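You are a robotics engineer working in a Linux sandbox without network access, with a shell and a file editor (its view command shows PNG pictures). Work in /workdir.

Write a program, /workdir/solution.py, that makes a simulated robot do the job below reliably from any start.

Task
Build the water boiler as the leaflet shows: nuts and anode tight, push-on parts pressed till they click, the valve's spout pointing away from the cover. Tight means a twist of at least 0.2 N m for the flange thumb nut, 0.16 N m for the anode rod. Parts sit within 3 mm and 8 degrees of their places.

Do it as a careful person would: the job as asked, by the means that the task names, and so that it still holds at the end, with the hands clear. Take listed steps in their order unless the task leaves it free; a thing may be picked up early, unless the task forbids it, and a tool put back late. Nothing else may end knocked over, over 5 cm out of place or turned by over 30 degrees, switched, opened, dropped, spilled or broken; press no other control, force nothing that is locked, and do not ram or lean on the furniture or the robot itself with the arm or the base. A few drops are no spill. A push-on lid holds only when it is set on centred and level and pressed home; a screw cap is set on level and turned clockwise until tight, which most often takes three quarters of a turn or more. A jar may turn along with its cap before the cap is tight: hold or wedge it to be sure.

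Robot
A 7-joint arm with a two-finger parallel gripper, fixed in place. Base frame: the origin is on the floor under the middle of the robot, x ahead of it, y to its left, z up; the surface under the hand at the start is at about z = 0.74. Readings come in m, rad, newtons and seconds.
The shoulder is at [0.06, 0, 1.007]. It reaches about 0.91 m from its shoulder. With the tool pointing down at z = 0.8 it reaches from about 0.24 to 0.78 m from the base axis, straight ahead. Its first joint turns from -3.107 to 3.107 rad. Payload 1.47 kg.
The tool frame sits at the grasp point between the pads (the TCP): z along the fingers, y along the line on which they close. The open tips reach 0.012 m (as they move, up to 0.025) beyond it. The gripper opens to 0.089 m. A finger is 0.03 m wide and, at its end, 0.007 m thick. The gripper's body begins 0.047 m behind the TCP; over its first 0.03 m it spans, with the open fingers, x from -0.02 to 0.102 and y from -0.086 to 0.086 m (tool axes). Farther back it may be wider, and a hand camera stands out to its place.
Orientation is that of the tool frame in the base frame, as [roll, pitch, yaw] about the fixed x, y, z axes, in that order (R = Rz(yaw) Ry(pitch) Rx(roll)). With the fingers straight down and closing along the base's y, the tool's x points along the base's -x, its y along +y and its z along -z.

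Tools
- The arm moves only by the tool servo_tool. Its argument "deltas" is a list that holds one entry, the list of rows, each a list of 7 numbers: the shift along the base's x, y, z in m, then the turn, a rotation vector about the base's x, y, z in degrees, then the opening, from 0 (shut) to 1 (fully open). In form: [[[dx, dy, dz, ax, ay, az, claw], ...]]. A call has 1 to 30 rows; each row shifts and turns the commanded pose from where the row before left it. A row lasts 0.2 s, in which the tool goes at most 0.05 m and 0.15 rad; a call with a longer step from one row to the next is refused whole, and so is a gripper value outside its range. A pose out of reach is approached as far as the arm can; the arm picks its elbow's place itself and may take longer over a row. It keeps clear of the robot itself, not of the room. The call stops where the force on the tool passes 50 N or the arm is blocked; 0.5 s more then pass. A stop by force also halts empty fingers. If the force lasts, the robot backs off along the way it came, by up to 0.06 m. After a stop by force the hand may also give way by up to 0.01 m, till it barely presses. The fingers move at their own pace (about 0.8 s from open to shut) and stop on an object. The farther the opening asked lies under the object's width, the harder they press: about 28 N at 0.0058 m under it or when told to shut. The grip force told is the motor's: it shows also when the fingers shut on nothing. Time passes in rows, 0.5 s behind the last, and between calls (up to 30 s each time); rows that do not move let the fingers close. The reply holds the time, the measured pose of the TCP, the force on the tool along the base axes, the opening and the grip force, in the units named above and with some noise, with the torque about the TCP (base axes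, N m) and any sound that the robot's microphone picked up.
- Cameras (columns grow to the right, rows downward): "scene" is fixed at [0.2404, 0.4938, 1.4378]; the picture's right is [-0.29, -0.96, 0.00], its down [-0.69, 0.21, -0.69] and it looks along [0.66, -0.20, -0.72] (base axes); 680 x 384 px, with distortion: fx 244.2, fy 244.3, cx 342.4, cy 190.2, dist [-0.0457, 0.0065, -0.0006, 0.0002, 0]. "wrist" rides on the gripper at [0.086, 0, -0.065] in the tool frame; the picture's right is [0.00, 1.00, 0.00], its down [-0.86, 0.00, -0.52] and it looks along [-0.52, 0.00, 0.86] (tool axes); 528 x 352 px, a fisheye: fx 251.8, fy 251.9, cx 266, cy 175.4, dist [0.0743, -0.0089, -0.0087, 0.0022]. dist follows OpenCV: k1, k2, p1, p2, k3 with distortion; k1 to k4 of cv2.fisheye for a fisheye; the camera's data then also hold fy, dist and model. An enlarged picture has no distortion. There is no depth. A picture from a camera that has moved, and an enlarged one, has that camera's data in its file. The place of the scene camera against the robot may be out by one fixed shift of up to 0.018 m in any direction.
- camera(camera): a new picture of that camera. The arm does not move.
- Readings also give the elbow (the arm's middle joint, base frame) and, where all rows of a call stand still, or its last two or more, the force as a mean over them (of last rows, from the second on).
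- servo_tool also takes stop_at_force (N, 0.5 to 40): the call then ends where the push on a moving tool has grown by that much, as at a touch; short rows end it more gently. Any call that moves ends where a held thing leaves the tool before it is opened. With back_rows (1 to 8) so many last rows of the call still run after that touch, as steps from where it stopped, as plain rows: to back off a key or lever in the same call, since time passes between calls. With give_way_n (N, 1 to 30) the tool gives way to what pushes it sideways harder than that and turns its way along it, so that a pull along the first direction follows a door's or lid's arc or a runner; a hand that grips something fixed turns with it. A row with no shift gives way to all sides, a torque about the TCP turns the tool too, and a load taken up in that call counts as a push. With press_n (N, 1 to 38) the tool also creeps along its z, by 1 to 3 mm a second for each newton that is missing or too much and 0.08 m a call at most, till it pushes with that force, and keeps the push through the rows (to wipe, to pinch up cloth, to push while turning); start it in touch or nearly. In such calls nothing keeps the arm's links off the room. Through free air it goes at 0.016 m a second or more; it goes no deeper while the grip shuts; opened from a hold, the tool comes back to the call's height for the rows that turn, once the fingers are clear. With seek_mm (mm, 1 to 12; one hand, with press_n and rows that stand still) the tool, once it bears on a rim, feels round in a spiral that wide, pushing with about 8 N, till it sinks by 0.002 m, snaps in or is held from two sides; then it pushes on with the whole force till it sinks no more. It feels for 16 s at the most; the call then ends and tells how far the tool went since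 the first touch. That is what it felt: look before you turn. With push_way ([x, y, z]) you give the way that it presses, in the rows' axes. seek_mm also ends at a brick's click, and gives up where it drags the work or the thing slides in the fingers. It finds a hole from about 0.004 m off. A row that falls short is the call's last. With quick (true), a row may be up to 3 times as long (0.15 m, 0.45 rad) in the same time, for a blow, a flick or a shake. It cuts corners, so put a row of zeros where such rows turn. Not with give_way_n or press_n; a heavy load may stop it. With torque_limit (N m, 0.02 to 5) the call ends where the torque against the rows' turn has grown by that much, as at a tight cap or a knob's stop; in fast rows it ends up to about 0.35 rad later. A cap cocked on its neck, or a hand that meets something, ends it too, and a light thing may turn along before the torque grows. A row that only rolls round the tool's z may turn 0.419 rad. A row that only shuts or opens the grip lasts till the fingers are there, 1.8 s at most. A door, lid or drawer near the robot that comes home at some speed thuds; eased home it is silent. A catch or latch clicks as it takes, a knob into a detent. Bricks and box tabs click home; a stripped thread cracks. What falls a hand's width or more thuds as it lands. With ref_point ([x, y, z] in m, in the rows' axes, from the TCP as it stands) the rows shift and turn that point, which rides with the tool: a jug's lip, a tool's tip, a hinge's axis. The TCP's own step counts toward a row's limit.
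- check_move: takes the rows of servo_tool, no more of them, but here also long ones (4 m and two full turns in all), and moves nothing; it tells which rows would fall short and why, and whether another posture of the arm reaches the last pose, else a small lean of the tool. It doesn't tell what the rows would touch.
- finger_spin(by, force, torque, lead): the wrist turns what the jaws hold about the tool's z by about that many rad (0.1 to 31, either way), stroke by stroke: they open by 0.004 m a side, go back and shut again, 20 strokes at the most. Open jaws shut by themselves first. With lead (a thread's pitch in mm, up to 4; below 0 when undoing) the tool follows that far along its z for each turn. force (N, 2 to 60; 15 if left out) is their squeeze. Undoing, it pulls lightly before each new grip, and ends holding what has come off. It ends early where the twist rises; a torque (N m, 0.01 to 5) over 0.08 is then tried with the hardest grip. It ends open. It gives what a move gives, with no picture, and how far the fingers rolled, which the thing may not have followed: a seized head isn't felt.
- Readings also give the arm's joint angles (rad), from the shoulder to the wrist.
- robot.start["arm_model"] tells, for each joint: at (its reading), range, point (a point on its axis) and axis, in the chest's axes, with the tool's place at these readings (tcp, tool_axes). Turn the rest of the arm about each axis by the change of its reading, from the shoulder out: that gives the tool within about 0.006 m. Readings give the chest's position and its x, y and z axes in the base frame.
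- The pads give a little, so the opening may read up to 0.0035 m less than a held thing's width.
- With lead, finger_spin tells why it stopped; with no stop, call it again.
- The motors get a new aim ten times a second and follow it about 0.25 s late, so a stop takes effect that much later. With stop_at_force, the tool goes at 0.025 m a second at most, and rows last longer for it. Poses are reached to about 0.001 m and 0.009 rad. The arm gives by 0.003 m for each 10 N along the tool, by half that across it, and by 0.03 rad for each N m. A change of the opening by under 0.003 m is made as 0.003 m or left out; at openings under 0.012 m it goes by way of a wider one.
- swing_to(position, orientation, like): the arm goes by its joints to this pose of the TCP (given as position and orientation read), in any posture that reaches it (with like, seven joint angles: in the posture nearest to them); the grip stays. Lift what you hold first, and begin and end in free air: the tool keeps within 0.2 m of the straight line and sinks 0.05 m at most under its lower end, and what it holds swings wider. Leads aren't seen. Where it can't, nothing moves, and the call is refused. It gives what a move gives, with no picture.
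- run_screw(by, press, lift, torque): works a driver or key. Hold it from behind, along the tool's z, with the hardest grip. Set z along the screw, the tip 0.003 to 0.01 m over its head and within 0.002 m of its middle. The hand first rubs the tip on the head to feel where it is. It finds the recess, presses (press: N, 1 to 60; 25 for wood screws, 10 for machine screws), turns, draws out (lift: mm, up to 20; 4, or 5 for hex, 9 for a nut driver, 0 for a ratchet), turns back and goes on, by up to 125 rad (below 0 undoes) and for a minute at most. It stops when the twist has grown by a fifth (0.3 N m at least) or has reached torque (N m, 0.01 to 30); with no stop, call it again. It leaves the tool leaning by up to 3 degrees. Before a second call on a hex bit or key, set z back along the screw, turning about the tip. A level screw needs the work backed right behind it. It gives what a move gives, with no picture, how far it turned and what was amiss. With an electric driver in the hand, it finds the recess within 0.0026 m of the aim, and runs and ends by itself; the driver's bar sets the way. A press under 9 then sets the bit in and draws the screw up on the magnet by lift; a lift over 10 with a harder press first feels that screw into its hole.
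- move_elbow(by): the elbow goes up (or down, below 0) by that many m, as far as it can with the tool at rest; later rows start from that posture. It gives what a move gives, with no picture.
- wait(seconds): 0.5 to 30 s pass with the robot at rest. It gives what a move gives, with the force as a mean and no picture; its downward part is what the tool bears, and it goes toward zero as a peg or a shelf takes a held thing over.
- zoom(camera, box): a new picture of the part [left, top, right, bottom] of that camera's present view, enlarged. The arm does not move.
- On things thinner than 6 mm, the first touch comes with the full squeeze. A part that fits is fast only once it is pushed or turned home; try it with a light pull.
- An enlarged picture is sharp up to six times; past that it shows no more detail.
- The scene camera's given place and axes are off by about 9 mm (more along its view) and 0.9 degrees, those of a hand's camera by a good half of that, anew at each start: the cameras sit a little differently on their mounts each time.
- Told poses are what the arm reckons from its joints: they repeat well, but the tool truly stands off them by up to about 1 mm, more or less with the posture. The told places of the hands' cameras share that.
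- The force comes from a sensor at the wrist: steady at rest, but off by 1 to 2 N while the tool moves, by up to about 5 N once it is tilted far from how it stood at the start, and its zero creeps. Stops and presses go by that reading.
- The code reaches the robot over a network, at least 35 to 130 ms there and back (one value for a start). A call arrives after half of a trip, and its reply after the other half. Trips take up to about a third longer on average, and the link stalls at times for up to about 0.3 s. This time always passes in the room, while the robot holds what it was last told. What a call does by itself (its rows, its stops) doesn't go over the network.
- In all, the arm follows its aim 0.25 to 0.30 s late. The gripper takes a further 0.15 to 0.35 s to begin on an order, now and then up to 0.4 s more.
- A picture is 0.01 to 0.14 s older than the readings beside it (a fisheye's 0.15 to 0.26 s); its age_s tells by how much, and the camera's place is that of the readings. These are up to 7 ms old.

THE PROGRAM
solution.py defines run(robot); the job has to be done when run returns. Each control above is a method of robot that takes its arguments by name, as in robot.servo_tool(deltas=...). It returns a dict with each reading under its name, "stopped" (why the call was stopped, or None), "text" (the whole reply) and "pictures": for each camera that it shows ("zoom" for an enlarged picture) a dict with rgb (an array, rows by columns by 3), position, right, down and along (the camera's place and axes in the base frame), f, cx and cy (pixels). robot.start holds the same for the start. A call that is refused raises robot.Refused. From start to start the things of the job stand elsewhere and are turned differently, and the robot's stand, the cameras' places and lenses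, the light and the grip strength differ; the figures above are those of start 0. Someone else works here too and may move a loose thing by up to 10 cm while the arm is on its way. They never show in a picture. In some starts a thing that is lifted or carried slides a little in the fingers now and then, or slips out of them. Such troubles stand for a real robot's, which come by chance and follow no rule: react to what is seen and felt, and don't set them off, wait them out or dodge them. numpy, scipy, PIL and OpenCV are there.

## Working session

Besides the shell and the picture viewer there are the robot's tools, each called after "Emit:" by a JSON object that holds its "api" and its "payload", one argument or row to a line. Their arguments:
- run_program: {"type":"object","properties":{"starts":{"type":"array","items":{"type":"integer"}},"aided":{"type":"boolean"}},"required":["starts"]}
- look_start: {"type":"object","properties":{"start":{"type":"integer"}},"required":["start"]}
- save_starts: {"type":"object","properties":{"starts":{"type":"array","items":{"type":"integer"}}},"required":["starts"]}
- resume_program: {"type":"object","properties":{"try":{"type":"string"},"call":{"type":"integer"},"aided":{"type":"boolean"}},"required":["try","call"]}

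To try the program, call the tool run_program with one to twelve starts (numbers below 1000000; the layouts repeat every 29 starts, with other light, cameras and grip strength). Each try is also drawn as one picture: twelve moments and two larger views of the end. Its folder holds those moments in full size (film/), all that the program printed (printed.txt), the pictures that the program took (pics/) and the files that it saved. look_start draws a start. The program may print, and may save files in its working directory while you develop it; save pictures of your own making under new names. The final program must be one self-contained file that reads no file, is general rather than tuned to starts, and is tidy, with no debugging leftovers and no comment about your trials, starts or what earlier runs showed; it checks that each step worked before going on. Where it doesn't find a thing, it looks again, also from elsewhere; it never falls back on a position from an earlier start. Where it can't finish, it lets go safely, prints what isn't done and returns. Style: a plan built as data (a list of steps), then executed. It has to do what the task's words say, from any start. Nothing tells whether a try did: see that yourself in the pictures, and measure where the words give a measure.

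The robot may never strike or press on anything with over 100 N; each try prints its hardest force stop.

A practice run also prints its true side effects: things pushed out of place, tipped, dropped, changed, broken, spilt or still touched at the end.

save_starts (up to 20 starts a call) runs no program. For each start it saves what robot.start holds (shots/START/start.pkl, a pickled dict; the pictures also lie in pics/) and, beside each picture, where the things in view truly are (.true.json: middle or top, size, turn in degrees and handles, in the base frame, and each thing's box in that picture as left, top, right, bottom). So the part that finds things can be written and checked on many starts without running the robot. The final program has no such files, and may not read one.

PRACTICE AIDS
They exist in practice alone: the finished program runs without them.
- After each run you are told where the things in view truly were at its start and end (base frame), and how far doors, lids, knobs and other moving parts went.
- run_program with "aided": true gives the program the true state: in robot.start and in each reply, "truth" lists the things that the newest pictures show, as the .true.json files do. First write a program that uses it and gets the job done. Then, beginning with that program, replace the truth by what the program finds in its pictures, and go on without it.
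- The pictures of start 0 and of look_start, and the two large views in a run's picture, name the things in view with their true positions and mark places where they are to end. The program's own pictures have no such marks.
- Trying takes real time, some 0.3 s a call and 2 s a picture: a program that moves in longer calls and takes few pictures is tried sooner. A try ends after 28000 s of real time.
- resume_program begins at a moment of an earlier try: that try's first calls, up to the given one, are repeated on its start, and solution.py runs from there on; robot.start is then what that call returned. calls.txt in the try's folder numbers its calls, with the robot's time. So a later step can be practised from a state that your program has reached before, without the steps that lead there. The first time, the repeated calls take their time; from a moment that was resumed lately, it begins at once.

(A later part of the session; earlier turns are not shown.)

View /workdir/v/a.png

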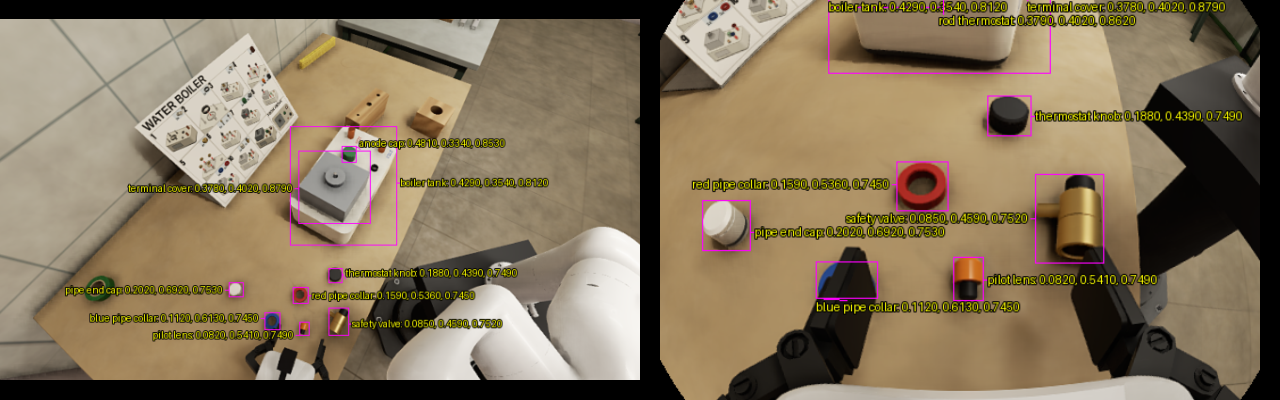

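```bash
cd /workdir && python3 - <<'E'
import json,glob
for s in range(29): print(s,[round(v,2) for v in json.load(open(glob.glob(f'shots/{s}/pics/*scene.json')[0]))['position']],end='; ')
E
python3 trc.py 023 21 832 836
cat > ex/e4.py <<'E'

def run(robot):
    R=Spy(robot); arm=Arm(R); K=arm.kinematics
    def show(tag): _print(tag,arm.pose[:3,3].round(3),arm.joints.round(2),[l[-60:] for l in arm.reply['text'].split('\n') if l.startswith(('stopped','out of'))])
    for y in (0.3,-0.3):
        a=shift(.3,y,1.15)@hand_down(heading([-.4,-y])+0*np.pi,0)
        for lean in (50,40,30,20):
            b=shift(.3,y,1.15)@hand_down(heading([.4,y]),-lean*DEG); q=K.solve(b)
            if q is not None: arm.swing(b,q); R.camera(camera='wrist'); show(f'look{lean}'); break
    q=np.array([1.9,1.18,-0.06,0.88,-0.65,1.9,2.42]); q0=q-[.9,.55,0,0,0,0,0]
    arm.swing(K.forward(q0)[0],q0); show('swing')
    arm.move(*[K.forward(x)[0] for x in np.linspace(q0,q-[.2,.3,0,0,0,0,0],8)],K.forward(q-[.2,0,0,0,0,0,0])[0]); show('near')
    S=np.r_[K.shoulder]
    for k in range(14):
        ok=arm.move(turn_about(S,2*DEG*UP)@arm.aim) and arm.move(shift(z=.05)@arm.aim) and arm.move(shift(z=-.05)@arm.aim)
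        if not ok: break
    show(f'k{k}')
    arm.move(shift(z=.04)@arm.aim); show('up')
    arm.move(turn_about(S,-6*DEG*UP)@arm.aim,step=.01); show('away')
    arm.move(shift(z=.04)@arm.aim); show('up')
E
./mk.sh ex/e4.py
```

```text
0 [0.24, 0.49, 1.44]; 1 [0.39, 0.49, 1.43]; 2 [0.39, 0.49, 1.43]; 3 [0.39, 0.63, 1.44]; 4 [0.4, 0.64, 1.43]; 5 [0.24, -0.49, 1.44]; 6 [0.39, 0.49, 1.43]; 7 [0.39, -0.48, 1.27]; 8 [0.06, 0.49, 1.44]; 9 [0.41, -0.48, 1.44]; 10 [0.06, -0.49, 1.43]; 11 [0.41, 0.49, 1.43]; 12 [0.07, -0.49, 1.44]; 13 [0.06, 0.65, 1.27]; 14 [0.39, -0.48, 1.43]; 15 [0.41, -0.49, 1.43]; 16 [0.39, -0.49, 1.43]; 17 [0.22, -0.49, 1.43]; 18 [0.4, 0.49, 1.43]; 19 [0.23, 0.49, 1.43]; 20 [0.39, 0.49, 1.43]; 21 [0.06, 0.5, 1.43]; 22 [0.41, 0.49, 1.43]; 23 [0.41, -0.63, 1.44]; 24 [0.05, -0.49, 1.43]; 25 [0.4, 0.49, 1.43]; 26 [0.06, 0.64, 1.27]; 27 [0.39, 0.49, 1.43]; 28 [0.05, 0.63, 1.43]; 832 2065 [0.232 0.539 0.819] [ 0.48 -0.13 -0.87] [ 1.16  0.58  0.33  1.75 -0.81  1.09 -0.96] [-0.1  1.3 -1.3] 0.0111 21.8
833 2072 [0.118 0.56  0.818] [ 0.69 -0.41 -0.59] [ 1.81  1.02 -0.1   1.09 -0.59  1.7   1.67] [ 0.2  1.3 -1.1] 0.0111 21.7
834 2074 [0.061 0.552 0.816] [ 0.75 -0.44 -0.5 ] [ 1.89  1.15 -0.05  0.9  -0.64  1.9   2.42] [ 0.   1.5 -1.4] 0.0111 22.2
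835 2075 [0.061 0.552 0.795] [ 0.75 -0.43 -0.5 ] [ 1.89  1.18 -0.05  0.9  -0.64  1.87  2.45] [-0.1  1.6 -1.7] 0.0111 22.1
836 2076 [0.061 0.552 0.796] [ 0.75 -0.43 -0.5 ] [ 1.89  1.18 -0.05  0.9  -0.64  1.87  2.45] [-0.1  1.6 -1.5] 0.0111 22.1
```

Emit:
{"api": "run_program", "payload": {
  "starts": [21],
  "aided": true
}}

```text
start 21: the program ran to its end; ended at 52 s after 31 calls; force stops 0; side effects: none; picture: runs/024_start21/film.png
truly, at the start (base frame, m): boiler tank middle [0.429, 0.355, 0.812], turned -43.0 degrees; flange gasket middle [0.651, 0.357, 0.746], turned 94.0 degrees; heating element middle [0.631, -0.019, 0.794], turned -49.0 degrees; insulating bush middle [0.015, 0.623, 0.746], turned 28.0 degrees; insulating bush middle [0.251, 0.31, 0.746], turned -159.0 degrees; insulating bush middle [0.046, 0.524, 0.746], turned 123.0 degrees; insulating bush middle [0.057, 0.678, 0.746], turned 13.0 degrees; red pipe collar middle [0.159, 0.536, 0.745], turned 78.0 degrees; blue pipe collar middle [0.112, 0.613, 0.745], turned 12.0 degrees; flange thumb nut middle [0.797, 0.209, 0.747], turned -81.0 degrees; flange thumb nut middle [0.351, 0.235, 0.747], turned 160.0 degrees; flange thumb nut middle [0.482, 0.143, 0.747], turned -43.0 degrees; flange thumb nut middle [0.566, 0.124, 0.747], turned 13.0 degrees; rod thermostat middle [0.568, 0.47, 0.759], turned -127.0 degrees; terminal cover middle [0.341, 0.622, 0.779], turned -40.0 degrees; thermostat knob middle [0.188, 0.439, 0.749], turned 159.0 degrees
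truly, at the end (base frame, m): boiler tank middle [0.429, 0.355, 0.812], turned -43.0 degrees; flange gasket middle [0.651, 0.357, 0.746], turned 94.0 degrees; heating element middle [0.631, -0.019, 0.794], turned -49.0 degrees; insulating bush middle [0.251, 0.31, 0.746], turned -159.0 degrees; insulating bush middle [0.046, 0.524, 0.746], turned 123.0 degrees; red pipe collar middle [0.159, 0.536, 0.745], turned 78.0 degrees; blue pipe collar middle [0.112, 0.613, 0.745], turned 12.0 degrees; flange thumb nut middle [0.797, 0.209, 0.747], turned -81.0 degrees; flange thumb nut middle [0.351, 0.235, 0.747], turned 160.0 degrees; flange thumb nut middle [0.482, 0.143, 0.747], turned -43.0 degrees; flange thumb nut middle [0.566, 0.124, 0.747], turned 13.0 degrees; rod thermostat middle [0.568, 0.47, 0.759], turned -127.0 degrees; terminal cover middle [0.341, 0.622, 0.779], turned -40.0 degrees; thermostat knob middle [0.188, 0.439, 0.749], turned 159.0 degrees; anode rod middle [0.406, 0.193, 0.751], turned 117.0 degrees; anode cap middle [0.526, 0.55, 0.753], turned 89.0 degrees
look50 [0.3  0.3  1.15] [0.78 0.53 0.02 0.87 0.21 2.59 0.28] []
look50 [ 0.301 -0.299  1.15 ] [-0.76  0.53 -0.04  0.88 -0.2   2.58 -0.28] []
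swing [0.508 0.365 1.111] [ 1.    0.63 -0.06  0.88 -0.65  1.9   2.42] []
near [0.17  0.54  0.809] [ 1.65  1.18  0.06  0.87 -0.74  1.94  2.45] []
k7 [0.035 0.551 0.81 ] [ 1.87  1.18  0.1   0.87 -0.77  1.95  2.47] ["he robot's body); the commanded pose is now the measured one"]
up [0.036 0.552 0.85 ] [ 1.88  1.11  0.1   0.89 -0.77  1.99  2.43] []
away [0.094 0.55  0.85 ] [ 1.79  1.1   0.06  0.9  -0.75  1.97  2.42] []
up [0.094 0.551 0.89 ] [ 1.8   1.05  0.05  0.88 -0.76  2.02  2.37] []
```

```bash
cd /workdir && grep -E "stopped|reach" runs/024_start21/log.txt | cut -c1-260; ls runs/024_start21/pics; python3 mont.py v/a.png 2 1.3 runs/024_start21/pics/00[1-9]_wrist.png
```

```text
  [28] servo_tool {} t 47.0 p [0.0346, 0.5511, 0.8096] f [-1.1, 0.2, -0.1] tq [-0.03, -0.07, 0.01] w 0.0888 0.0 | stops so far: 1 / stopped in row 2: the arm was blocked (arm near the robot's body); the commanded pose is now the measured one 
000_scene.json
000_scene.png
000_wrist.json
000_wrist.png
002_wrist.json
002_wrist.png
005_wrist.json
005_wrist.png
```

View /workdir/v/a.png

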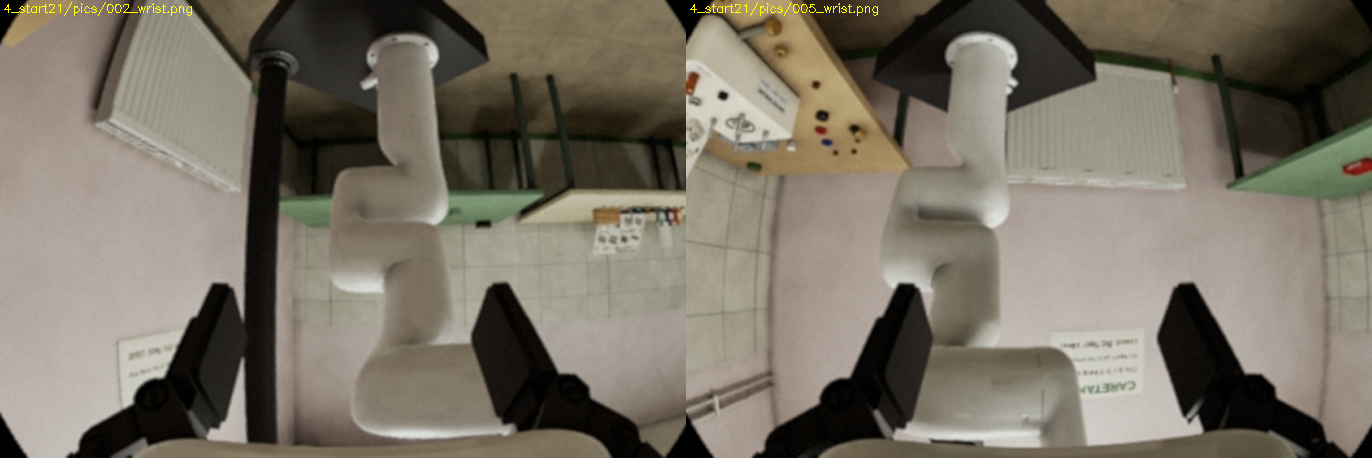

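```bash
cd /workdir && python3 - <<'E'
exec(open('dev.py').read())
d=raw('runs/024_start21/pics/002_wrist.png'); C=camera_pose(d); K=np.array([[d['f'],0,d['cx']],[0,d['fy'],d['cy']],[0,0,1]])
def ray(u,v):
    p=cv2.fisheye.undistortPoints(np.array([[[u/1.3,v/1.3]]]),K,np.array(d['dist'],float))[0,0]; return C[:3,:3]@unit([*p,1])
e=C[:3,3]
for n,uv in dict(mast=(273,64),base=(402,52),ml=(258,70),mr=(287,70)).items():
    r=ray(*uv); print(n,e+r*(.745-e[2])/r[2])
for uv in [(244,300),(278,300),(247,440),(277,440)]: print(uv,heading(ray(*uv))/DEG)
D=pickle.load(open('keep/023_start21/rec.pkl','rb')); Kn=Kinematics(D['model']); _,P,A=Kn.forward(np.array([0.78,0.53,0.02,0.87,0.21,2.59,0.28]))
nrm=np.cross(A[1],A[2])
for uv in [(335,172),(330,280),(380,291),(448,215),(447,330),(355,420)]:
    r=ray(*uv); x=e+r*((P[0]-e)@nrm)/(r@nrm)-P[0]; print(uv,'left',round(x@A[1],3),'along',round(x@A[2],3))
import glob
print('max q1',[(os.path.basename(os.path.dirname(f))[9:],max((q for _,_,_,q,*_ in pickle.load(open(f,'rb'))['trace']),key=lambda q:q[0])[:3].round(2).tolist()) for f in glob.glob('keep/023*/rec.pkl')])
E
```

```text
mast [-0.092   0.1716  0.745 ]
base [0.0722 0.0079 0.745 ]
ml [-0.1239  0.1878  0.745 ]
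mr [-0.095   0.1411  0.745 ]
(244, 300) -160.55125437471665
(278, 300) -154.73961269131655
(247, 440) -160.54196790750694
(277, 440) -155.24002234994992
(335, 172) left 0.119 along -0.071
(330, 280) left 0.107 along 0.138
(380, 291) left 0.042 along 0.154
(448, 215) left -0.056 along 0.032
(447, 330) left -0.036 along 0.206
(355, 420) left 0.065 along 0.308
max q1 [('25', [1.88, 0.97, -0.18]), ('21', [1.9, 1.18, -0.07]), ('1', [1.54, -0.05, 0.2]), ('2', [2.21, 0.41, -2.12]), ('22', [1.45, -0.05, 0.29]), ('3', [1.52, -0.1, 0.06]), ('28', [1.91, 0.53, -0.27]), ('6', [1.73, 0.89, -0.12]), ('5', [1.51, -0.05, 0.23]), ('26', [1.74, 0.63, 0.06]), ('23', [1.54, -0.06, 0.21]), ('4', [1.9, 1.1, -0.23])]
```

```bash
cd /workdir && python3 trc.py 023 2 523 528; cat >> ex/t_route.py <<'E'
E
python3 - <<'E'
exec(open('dev.py').read())
D=studies('023','2'); r,sc,th,P=state(D,504,'study'); th.pose,th.trust=r['pose'],r['trust']; B=builder(D,sc)
T={n:(p,q) for n,t,p,q,f,w,ff in D['trace']}
print([(n,q[:3].round(1).tolist()) for n,(p,q) in T.items() if abs(q[2])>1.5][::3])
B.held=th; B.grip=inverse(T[512][0])@th.pose; B.span=.0292; a=B.arm; a.width=.0287; a.opening=.021
a.aim=a.pose=T[519][0]; a.joints=T[519][1]; rel=sc.relief(th)
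goal=T[527][0]; q=a.kinematics.solve(goal,0); print(q)
for b in (0,-.1,.1,-.2):
    poses,c=B.route(goal,q,b,rel); d=[norm(p[:2,3]-T[521][0][:2,3]) for p in poses]; k=np.argmin(d)
    print(b,round(c,3),len(poses),k,poses[k][:3,3].round(3),poses[k][:3,2].round(2),min(round(rel.room(apply(p@B.grip,th.shape.skin),2).min()/MM) for p in poses),np.argmin([norm(pose - T[520][0]).sum() for pose in poses]))
E
```

```text
523 1346 [0.391 0.358 0.964] [-0.05  0.16 -0.99] [ 1.24  0.01 -0.47  2.06  0.18  1.    0.76] [ 0.2 -0.4 -1.3] 0.0283 16.5
524 1353 [0.109 0.458 0.824] [ 0.6  -0.24 -0.76] [ 1.87  0.44 -0.16  1.96 -0.57  1.2   2.65] [ 0.  -0.4 -0.6] 0.0283 16.1
525 1354 [0.101 0.46  0.822] [ 0.63 -0.22 -0.75] [ 1.9   0.46 -0.16  1.96 -0.59  1.2   2.71] [ 0.3 -0.1 -0.8] 0.0283 16.4
526 1354 [0.099 0.46  0.801] [ 0.63 -0.22 -0.75] [ 1.9   0.5  -0.16  1.96 -0.6   1.16  2.74] [-0.3  0.  -0.6] 0.0283 16.2
527 1355 [0.099 0.46  0.801] [ 0.63 -0.22 -0.75] [ 1.9   0.5  -0.16  1.96 -0.6   1.16  2.74] [-0.3  0.3 -1. ] 0.0283 16.4
[(479, [2.2, 0.4, -2.1])]
[ 1.8109  0.4943 -0.0558  1.9564 -0.6408  1.1858  2.7641]
0 0.947 51 18 [0.426 0.446 0.978] [-0.31 -0.27 -0.91] 16 2
-0.1 0.98 51 16 [0.388 0.375 0.98 ] [-0.35 -0.22 -0.91] 15 2
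0.1 1.279 51 14 [0.473 0.447 0.937] [-0.38 -0.16 -0.91] -32 2
-0.2 1.013 51 11 [0.394 0.326 0.955] [-0.42 -0.09 -0.9 ] 16 2
```

```bash
cd /workdir && python3 - <<'E'
exec(open('dev.py').read())
D=studies('023','2'); r,sc,th,P=state(D,504,'study'); th.pose,th.trust=r['pose'],r['trust']; B=builder(D,sc)
T={n:(p,q) for n,t,p,q,f,w,ff in D['trace']}
B.held=th; B.grip=inverse(T[512][0])@th.pose; B.span=.0292; a=B.arm; a.width=.0287; a.opening=.021
a.aim=a.pose=T[519][0]; a.joints=T[519][1]; rel=sc.relief(th)
goal=T[527][0]; q=a.kinematics.solve(goal,0)
poses,c=B.route(goal,q,0,rel)
open('ex/e4.py','w').write(f'''
POSES=np.array({np.array(poses[1:26]).round(6).tolist()}); Q=np.array({T[519][1].tolist()})
def run(robot):
    R=Spy(robot); arm=Arm(R); K=arm.kinematics; M=turn_about(K.shoulder,-50*DEG*UP)
    def show(tag): _print(tag,(inverse(M)@arm.pose)[:3,3].round(3),arm.joints.round(2),arm.reply['time'],[l[-70:] for l in arm.reply['text'].split('\\n') if l.startswith(('stopped','out of'))])
    for dq in (0,.03):
        q=Q-[50*DEG,0,0,dq,0,0,0]; q0=q+[0,-.5,0,.5,0,0,0]; arm.swing(K.forward(q0)[0],q0); arm.swing(K.forward(q)[0],q); show('swing'); poses=[M@p for p in POSES]
        for _ in range(4):
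            ok=arm.move(*poses,step=.03,rest=0); show('move')
            if ok: break
            poses = poses[np.argmin([norm(pose - arm.pose).sum() for pose in poses]):]
''')
E
./mk.sh ex/e4.py
```

```text
(no output)
```

Emit:
{"api": "run_program", "payload": {
  "starts": [2],
  "aided": true
}}

```text
start 2: the program ran to its end; ended at 19 s after 10 calls; force stops 0; side effects: none; picture: runs/025_start2/film.png
truly, at the start (base frame, m): boiler tank middle [0.425, 0.368, 0.812], turned -38.0 degrees; flange gasket middle [0.842, 0.047, 0.746], turned -99.0 degrees; heating element middle [0.655, -0.04, 0.794], turned -80.0 degrees; insulating bush middle [0.619, 0.377, 0.746], turned -147.0 degrees; insulating bush middle [0.483, 0.538, 0.746], turned 91.0 degrees; insulating bush middle [0.195, 0.451, 0.746], turned 59.0 degrees; insulating bush middle [0.151, 0.486, 0.746], turned 174.0 degrees; red pipe collar middle [0.137, 0.581, 0.745], turned -170.0 degrees; blue pipe collar middle [0.062, 0.728, 0.745], turned 67.0 degrees; flange thumb nut middle [0.206, 0.37, 0.747], turned -46.0 degrees; flange thumb nut middle [0.394, 0.106, 0.747], turned 147.0 degrees; flange thumb nut middle [0.503, 0.021, 0.747], turned 86.0 degrees; flange thumb nut middle [0.741, 0.101, 0.747], turned -143.0 degrees; rod thermostat middle [0.342, 0.184, 0.759], turned -163.0 degrees; terminal cover middle [0.283, 0.651, 0.779], turned 83.0 degrees; thermostat knob middle [0.017, 0.507, 0.749], turned 138.0 degrees
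truly, at the end (base frame, m): boiler tank middle [0.425, 0.368, 0.812], turned -38.0 degrees; flange gasket middle [0.842, 0.047, 0.746], turned -99.0 degrees; heating element middle [0.655, -0.04, 0.794], turned -80.0 degrees; insulating bush middle [0.619, 0.377, 0.746], turned -147.0 degrees; insulating bush middle [0.483, 0.538, 0.746], turned 91.0 degrees; insulating bush middle [0.195, 0.451, 0.746], turned 59.0 degrees; insulating bush middle [0.151, 0.486, 0.746], turned 174.0 degrees; red pipe collar middle [0.137, 0.581, 0.745], turned -170.0 degrees; blue pipe collar middle [0.062, 0.728, 0.745], turned 67.0 degrees; flange thumb nut middle [0.206, 0.37, 0.747], turned -46.0 degrees; flange thumb nut middle [0.394, 0.106, 0.747], turned 147.0 degrees; flange thumb nut middle [0.503, 0.021, 0.747], turned 86.0 degrees; flange thumb nut middle [0.741, 0.101, 0.747], turned -143.0 degrees; rod thermostat middle [0.342, 0.184, 0.759], turned -163.0 degrees; terminal cover middle [0.283, 0.651, 0.779], turned 83.0 degrees; thermostat knob middle [0.017, 0.507, 0.749], turned 138.0 degrees
swing [0.555 0.343 0.983] [-0.38  1.06 -0.27  0.41  0.64  2.07  0.81] 5.6 []
move [0.538 0.364 0.983] [-0.4   1.04  0.09  0.43  0.31  2.03  1.02] 7.0 ['n: row 4 (row 4: the arm is stretched; short by 0.009 m and 0.052 rad)']
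move [0.358 0.464 0.96 ] [ 0.13  0.75  0.07  0.96 -0.13  1.87  1.86] 12.3 []
swing [0.556 0.346 0.993] [-0.38  1.04 -0.24  0.41  0.6   2.06  0.81] 15.7 []
move [0.537 0.365 0.982] [-0.43  1.03  0.24  0.47  0.19  2.    1.05] 17.1 ['n: row 4 (row 4: the arm is stretched; short by 0.009 m and 0.052 rad)']
move [0.537 0.363 0.982] [-0.44  1.    0.23  0.52  0.19  1.98  1.04] 17.8 ['can: row 1 (row 1: the arm is stretched; short by 0.003 m and 0.0 rad)']
move [0.537 0.364 0.982] [-0.43  1.01  0.23  0.49  0.19  2.    1.04] 18.6 ['can: row 1 (row 1: the arm is stretched; short by 0.004 m and 0.0 rad)']
move [0.537 0.363 0.983] [-0.44  1.04  0.25  0.44  0.18  2.02  1.05] 19.4 ['can: row 1 (row 1: the arm is stretched; short by 0.003 m and 0.0 rad)']
```

```bash
cd /workdir && grep -E "^  \[52[0-2]\]" runs/023_start2/log.txt | cut -c1-520; python3 - <<'E'
exec(open('dev.py').read())
D=studies('023','2'); r,sc,th,P=state(D,504,'study'); th.pose,th.trust=r['pose'],r['trust']; B=builder(D,sc)
T={n:(p,q) for n,t,p,q,f,w,ff in D['trace']}
B.held=th; B.grip=inverse(T[512][0])@th.pose; B.span=.0292; a=B.arm; a.width=.0287; a.opening=.021
a.aim=a.pose=T[519][0]; a.joints=T[519][1]; rel=sc.relief(th)
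for i,targets in enumerate(B.resting_places(th)):
  if i>3: break
  for t in targets:
    goal=shift(z=.025)@t@inverse(B.grip); q=a.kinematics.solve(goal,0)
    if q is None: continue
    poses,c=min((B.route(goal,q,b,rel) for b in (0,-.1,.1,-.2)),key=lambda r:r[1]); d=[norm(p-T[521][0]).sum() for p in poses]; k=np.argmin(d)
    print(i,t[:2,3].round(2),q.round(1),round(c,3),len(poses),k,poses[k][:3,3].round(3),poses[k][:3,2].round(2),min(round(rel.room(apply(p@B.grip,th.shape.skin),2).min()/MM) for p in poses))
E
```

```text
  [520] servo_tool {} t 1338.5 p [0.5435, 0.3573, 0.9835] f [0.2, -0.6, -0.1] tq [0.07, 0.01, -0.03] w 0.0287 20.3 | out of reach, approached as far as the arm can: row 3 (row 3: the arm is stretched; short by 0.009 m and 0.052 rad) 
  [521] servo_tool {} t 1342.6 p [0.3904, 0.357, 0.909] f [-0.9, -1.8, 1.4] tq [0.07, 0.11, -0.03] w 0.0283 16.9 | stops so far: 1, the hardest at 52 N / stopped in row 17: the force on the tool passed its limit at 52 N (the readings are from after the stop); the commanded pose is now the measured one 
  [522] servo_tool {'stop_at_force': 15} t 1344.9 p [0.3913, 0.3577, 0.9485] f [0.3, -0.2, -1.3] tq [0.06, 0.06, -0.01] w 0.0283 16.6 | stops so far: 1, the hardest at 52 N 
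0 [0.18 0.42] [ 1.8  0.5 -0.1  2.  -0.6  1.2  2.8] 0.948 51 0 [0.554 0.343 0.984] [-0.49  0.17 -0.86] 16
0 [0.18 0.44] [ 1.8  0.3 -0.   2.3 -1.   0.9  2.7] 0.947 53 0 [0.554 0.343 0.984] [-0.49  0.17 -0.86] 15
0 [0.16 0.4 ] [ 1.7  0.7 -0.   1.6 -0.4  1.5  2.9] 0.942 46 0 [0.554 0.343 0.984] [-0.49  0.17 -0.86] 16
0 [0.18 0.46] [ 1.6  0.1  0.   2.6 -1.6  0.6  2.7] 0.946 52 0 [0.554 0.343 0.984] [-0.49  0.17 -0.86] 14
1 [0.42 0.18] [-0.1  0.5  0.   2.   0.5  1.2 -2.3] 0.933 28 2 [0.573 0.322 0.983] [-0.49  0.23 -0.84] 16
1 [0.44 0.18] [-0.1  0.2  0.   2.4  0.9  1.  -2.2] 0.931 33 2 [0.572 0.327 0.983] [-0.48  0.25 -0.84] 16
1 [0.4  0.16] [ 0.1  0.6  0.   1.7  0.3  1.5 -2.5] 0.945 22 2 [0.571 0.318 0.983] [-0.49  0.21 -0.84] 16
2 [0.06 0.66] [ 1.3  0.5  0.2  2.3 -0.4 -0.4  0.3] 0.954 42 15 [0.563 0.465 0.878] [-0.08  0.13 -0.99] 16
2 [0.02 0.64] [ 1.2  0.7  0.1  1.7  0.8  0.9 -1.8] 0.922 40 2 [0.548 0.368 0.982] [-0.49  0.2  -0.85] 16
3 [0.56 0.14] [-0.2  0.3  0.   2.3  1.2  0.8 -2.1] 0.918 35 2 [0.574 0.333 0.983] [-0.48  0.27 -0.84] 14
3 [0.58 0.1 ] [ 0.2  0.3  0.   2.8  0.1 -0.7  0.3] 0.941 33 13 [0.695 0.216 0.908] [ 0.04  0.25 -0.97] 16
```

```bash
cd /workdir && python3 - <<'E'
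from ed import *
swap('src/40_arm.py','        rows, goal = [], poses[-1]','        self.aim = goal\n        if free','''        rows, goal = [], poses[-1]
        for last, pose in zip([self.aim, *poses], poses):
            way, rotation = pose[:3, 3] - last[:3, 3], turn_between(last, pose)
            count = int(max(1, np.ceil(norm(way) / step), np.ceil(norm(rotation) / 0.14)))
            rows += [np.r_[way, rotation / DEG] / count] * count
        rows += [STILL] * rest
        for first in range(0, len(rows), 30):
            gripped = self.reply["finger_force"] > 1.5
            self.rows(rows[first:first + 30], **options)
            if self.stopped or "out of reach" in self.reply["text"] or gripped and self.reply["finger_force"] < 0.8:
                break
        if self.stopped or norm(self.pose[:3, 3] - goal[:3, 3]) > 4 * MM or norm(turn_between(self.pose, goal)) > 3 * DEG:
            self.lose_aim()
            return False
''')
sub('src/40_arm.py',('''        self.limits[3, 1] += 0.08   # the elbow needs less to spare where it folds
''','''        self.limits[3, 1] += 0.08   # the elbow needs less to spare where it folds
        self.limits[0, 1] = 1.9     # beyond this the shoulder meets the mast
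'''),('''    def forearm(self, joints):''','''    def overreach(self, pose):
        """The level shift that brings a pose well within the length of the arm."""
        behind = apply(pose, WRIST) - self.shoulder
        length = np.hypot(behind @ pose[:3, 2], norm(np.cross(behind, pose[:3, 2])) - 0.076)
        return -1.2 * max(length - 0.641, 0) * level(heading(behind))

    def forearm(self, joints):'''))
sub('src/70_plan.py',('-0.5 - low[5], 0))','-0.5 - low[5], 0)\n                                         + 8 * max(low[0] - 1.55, 0))'))
swap('src/75_pilot.py','        poses, heights = [], []\n','        places = np.array(poses)','''        postures = arm.joints + np.outer(shares, joints - arm.joints)
        poses = np.array([arm.aim] + [arm.kinematics.forward(posture)[0] for posture in postures[1:]])
        clouds = [np.vstack([apply(pose, body), arm.kinematics.forearm(q)]) - pose[:3, 3] for pose, q in zip(poses, postures)]
        asides = [bulge * np.sin(np.pi * share) * level(self.polar(pose[:3, 3])[1]) for pose, share in zip(poses, shares)]
        lowest = np.where(bool(self.held) & (shares % 1 > 0), 0, poses[:, 2, 3])
        slopes = np.maximum(np.abs(np.subtract.outer(*[np.arange(len(shares))] * 2)) - 1, 0) * 1.2 * stride
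        for _ in range(3):
            poses[:, :3, 3] += asides
            heights = [max(pose[2, 3] + (0.014 if self.held else 0.025) - relief.room(cloud + pose[:3, 3], 20).min(),
                           TABLE_Z + 0.045 - cloud[:, 2].min()) for pose, cloud in zip(poses, clouds)]
            poses[:, 2, 3] = (np.maximum(heights, lowest) - slopes).max(1)
            asides = np.array([arm.kinematics.overreach(pose) for pose in poses])
            if norm(asides).max() < 0.008:
                break
        else:
            return poses, np.inf
        poses[:, :3, 3] += asides
''')
sub('src/75_pilot.py',('places = np.array(poses)[:, :2, 3]','places = poses[:, :2, 3]'),('heights.mean() + 0.4 * abs(bulge) + 5 * excess[1:].max() + risk','poses[:, 2, 3].mean() + 0.4 * abs(bulge) + risk'))
sub('src/10_solids.py',('''        self.reach = norm(self.skin - self.middle).max()
''','''        self.reach = norm(self.skin - self.middle).max()
        self.is_round = all(isinstance(s, Lathe) and np.allclose(s.place, np.eye(4)) for s in solids)
'''))
sub('src/62_study.py',('''    if shape.reach < 0.035:   #''','''    if shape.is_round:
        seen = seen @ turn(z=heading((inverse(seen) @ turn(*swing_onto(expected[:3, 2], seen[:3, 2])) @ expected)[:3, 0]))
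    if shape.reach < 0.035:   #'''))
sub('src/80_build.py',('''        self.glide(shift(z=0.01) @ target @ inverse(self.grip), rest=0)
        self.lower(min(0.02,''','''        tool = shift(z=0.01) @ target @ inverse(self.grip)
        if np.isfinite(self.scene.relief(thing).crowding(tool, self.span + RELEASE_GAP)) and self.arm.kinematics.solve(tool) is not None:
            self.glide(tool, rest=0)
        self.lower(min(0.04,'''),('''                self.arm.move(shift(z=0.04) @ self.arm.aim, step=0.01, stop_at_force=15)
                self.check_hold()
''','''                if "robot's body" in self.arm.reply["text"] and self.arm.joints[0] > 1.5:
                    self.arm.move(turn_about(self.scene.shoulder, -3 * DEG * UP) @ shift(z=0.02) @ self.arm.aim, stop_at_force=15)
                self.arm.move(shift(z=0.04) @ self.arm.aim, step=0.01, stop_at_force=15)
                self.check_hold()
'''))
E
python3 ex/t_route.py | awk 'NR<16 && NR%2'; for s in 3 4; do ./lg.sh 023 $s '=== blue' '=== red' | grep -v "look_at_tank" | cut -c1-170 | head -26; done
```

```text
[0.546 0.339 0.984] [-0.49  0.17 -0.86] 16 True
[0.554 0.326 0.984] [-0.49  0.19 -0.85] 15 True
[0.566 0.301 0.982] [-0.5   0.22 -0.84] 27 True
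[0.576 0.277 0.98 ] [-0.51  0.24 -0.83] 50 True
[0.589 0.256 0.952] [-0.52  0.25 -0.82] 30 True
[0.587 0.233 0.935] [-0.53  0.26 -0.81] 22 True
[0.58  0.21  0.928] [-0.54  0.27 -0.8 ] 23 True
[0.568 0.189 0.939] [-0.55  0.27 -0.79] 37 True
=== blue collar [848] t 2053.7 cpu 123
 take[853] blue collar at [0.435 0.469 0.745] tilt 0 lean 0 0 roll 0.0 cost 1.4 w 36.0 52.0 grip [-0. -0. 27.4] truth d[-0. -0. 0.] tilt 0 yaw 48.0 z [0, 11]
 fit[857] take blue collar d [-0.1 -1. -0.3] [ 0. 0. -0.] 0.86
 held w 0.036 20.3 f [ 0. 0.6 -0.1] q [ 0.67 0.69 0.27 1.66 -0.24 0.82 0.18]
 fit[867] fit_held blue collar d [-0.3 -0.2 -0.4] [0.2 0.2 0.1] 0.95
 fit[867] sight gasket d [ 0.3 -0.1 -0.2] [ 0. 0. -0.] 0.9
 [870] sv {'stop_at_force': 5} f [-0.3, 0.4, -0.2] w 0.036 20.5 | stopped in row 4 touch
 foot [124. -48.4 131.1]
 [871] sv {'stop_at_force': 5} f [0.0, 0.3, -0.2] w 0.036 19.9 | stopped in row 3 touch
 foot [123.8 -47.9 128.7]
 [872] sv {'stop_at_force': 5} f [-0.1, 0.7, -0.2] w 0.036 20.1 | stopped in row 3 touch
 foot [123.3 -47.8 126.7]
 [873] sv {'stop_at_force': 5} f [-0.3, 0.7, 0.8] w 0.036 20.2 | stopped in row 3 touch
 foot [123.6 -47.7 126.2]
 release[873] foot [123.6 -47.7 126.2] tilt 0.2 f [-0.3 0.7 0.8] truth d[1. 1. 1.] tilt 22 yaw 0.0 z [121, 145]
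 STUDY[900] blue collar views 5 trust 0.95 at [ 0.445 -0.207 0.873] tilt 23 truth d[ 0. 1. -0.] tilt 21 yaw 0.0 z [121, 145]
TROUBLE[900] the blue collar is caught on its way ['build', 'persist', '<lambda>', 'attempt', 'put_on']
blue collar: the blue collar is caught on its way.
 STUDY[922] blue collar views 5 trust 0.96 at [ 0.445 -0.207 0.873] tilt 22 truth d[ 0. 1. -0.] tilt 21 yaw 0.0 z [121, 145]
 STUDY[951] blue collar views 5 trust 0.95 at [ 0.445 -0.207 0.873] tilt 22 truth d[ 0. 1. -0.] tilt 21 yaw 0.0 z [121, 145]
 take[951] blue collar at [ 0.445 -0.207 0.873] tilt 22 lean -20 0 roll 0.19 cost 1.5 w 36.0 52.0 grip [ 0. -0. 26.4] truth d[ 0. 1. -0.] tilt 21 yaw 0.0 z [121, 145]
 fit[955] take blue collar d [-0.7 0.3 -0.7] [-0. -1.8 3.3] 0.95
 held w 0.036 20.3 f [-0.2 0.5 0. ] q [-0.56 0.26 0.18 1.88 -0.21 1.38 0.18]
 fit[964] fit_held blue collar d [-0.8 0.2 -1. ] [ 0.8 -0.8 -0.3] 0.93
 fit[964] sight gasket d [ 0. -0.4 -0.1] [-0. -0. -0.] 0.85
 [967] sv {'stop_at_force': 5} f [-0.4, 0.8, 0.8] w 0.036 20.1 | stopped in row 9 touch
=== blue collar [990] t 2285.2 cpu 164
 STUDY[1015] blue collar views 5 trust 0.91 at [0.172 0.633 0.747] tilt 0 truth d[ 0. -1. -2.] tilt 0 yaw -41.0 z [0, 11]
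 take[1015] blue collar at [0.172 0.633 0.747] tilt 0 lean 0 0 roll 0.0 cost 1.2 w 36.0 52.0 grip [-0. 0. 26.4] truth d[ 0. -1. -2.] tilt 0 yaw -41.0 z [0, 11]
 fit[1018] take blue collar d [ 0.2 -1.2 -1.9] [-0. 0. 0.] 0.81
 held w 0.0355 27.7 f [-0.5 -0.1 0.5] q [ 1.19 0.82 0.27 1.42 -0.24 0.93 0.05]
 fit[1027] fit_held blue collar d [-0.4 -0.2 -1.5] [-0.3 0.3 -0.1] 0.92
 fit[1027] sight gasket d [ 0.3 0. -0.2] [-0. 0. -0.] 0.92
 [1030] sv {'stop_at_force': 5} f [0.6, 0.2, 0.6] w 0.0355 27.7 | stopped in row 3 touch
 foot [122.2 -52. 131.2]
 [1031] sv {'stop_at_force': 5} f [0.6, 0.1, 0.8] w 0.0355 27.5 | stopped in row 2 touch
 foot [122.1 -51.6 130.7]
 [1032] sv {'press_n': 8, 'seek_mm': 3} f [0.7, 0.1, 1.2] w 0.0355 27.0 | went: [-0.0009, -0.0004, -0.0046] / stopped in row 10: it sank and bears again, or is held from 
 foot [122.1 -52.8 124.6]
 [1033] sv {'stop_at_force': 5} f [0.4, -0.1, 1.2] w 0.0355 27.0 | stopped in row 2 touch
 foot [122.1 -52.8 124.5]
 release[1033] foot [122.1 -52.8 124.5] tilt 0.3 f [ 0.4 -0.1 1.2] truth d[1. 0. 0.] tilt 12 yaw -98.0 z [120, 142]
 STUDY[1056] blue collar views 5 trust 0.94 at [0.446 0.324 0.872] tilt 13 truth d[ 0. -0. -1.] tilt 12 yaw -98.0 z [120, 142]
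TROUBLE[1056] the blue collar is caught on its way ['build', 'persist', '<lambda>', 'attempt', 'put_on']
blue collar: the blue collar is caught on its way.
 STUDY[1077] blue collar views 5 trust 0.95 at [0.446 0.324 0.872] tilt 13 truth d[ 0. -0. -1.] tilt 12 yaw -98.0 z [120, 142]
 take[1082] blue collar at [0.446 0.324 0.87 ] tilt 13 lean -10 0 roll -0.14 cost 1.4 w 36.0 52.0 grip [ 0. 0. 26.4] truth d[0. 0. 1.] tilt 12 yaw -98.0 z [120, 142]
 fit[1086] take blue collar d [-0.5 -0.7 0.5] [ 0. 0. -8.6] 0.87
 held w 0.0355 27.8 f [0.2 0. 0.7] q [ 0.68 0.35 -0.01 1.75 0.08 1.25 -0.39]
 fit[1095] fit_held blue collar d [-0.6 -1. 0.4] [-0.9 -0.3 -0.6] 0.89
 fit[1095] sight gasket d [ 0.3 0.2 -0.2] [ 0. -0. 0.] 0.88
 [1098] sv {'stop_at_force': 5} f [0.2, -0.4, 0.8] w 0.0355 27.1 | stopped in row 4 touch
```

```bash
cd /workdir && wc -l src/*.py && cat mk.sh tr.sh lg.sh
```

```text
   107 src/00_head.py
   205 src/10_solids.py
    98 src/20_parts.py
    23 src/25_colours.py
   230 src/30_fit.py
   198 src/40_arm.py
   175 src/60_find.py
   163 src/62_study.py
   186 src/65_scene.py
   195 src/70_plan.py
   212 src/75_pilot.py
   463 src/80_build.py
  2255 total
#!/bin/bash
cd /workdir; cat src/*.py ex/devrun.py "$@" > solution.py && python3 -m py_compile solution.py
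#!/bin/bash
for d in $(ls -d runs/$1_start* | sort -V); do echo "${d#*start}: $(grep -E '^(Not done|The boiler is)' $d/log.txt | cut -c1-50)"; grep -E "^TROUBLE|CRASH|REFUSED|thud|crack|passed 50|over 50|blocked|left the tool" $d/log.txt | sed -e "s/ t [0-9.]* p \[[^]]*\]//" -e "s/ tq \[[^]]*\]//" -e "s/'g', //g" -e "s/'//g" -e "s/build, persist, //; s/persist, //; s/<lambda>, //; s/; the commanded.*//; s/servo_tool//" | cut -c1-170 | awk '{k=$0; sub(/\[[0-9]+\]/,"",k); if(k==p){c++} else {if(c)print "     x" c+1; c=0; print "  " $0}; p=k} END{if(c)print "     x" c+1}' | head -${2:-12}; done
#!/bin/bash
# lg.sh RUN START [from-regex] [to-regex]
sed -e "s/ t [0-9.]* p \[[^]]*\]//" -e "s/ tq \[[^]]*\]//" -e "s/: the force on the tool changed by as much.*/ touch/" -e "s/; the commanded pos.*//" -e "s/np.float64//g" -e "s/, 'push_way': \[0, 0, -1\]//" -e "s/servo_tool/sv/" -e "s/  */ /g" -e "s/the tool went since the first touch/went/" runs/$1_start$2/log.txt | sed -n "/${3:-.}/,/${4:-XXXX}/p" | cut -c1-230
```

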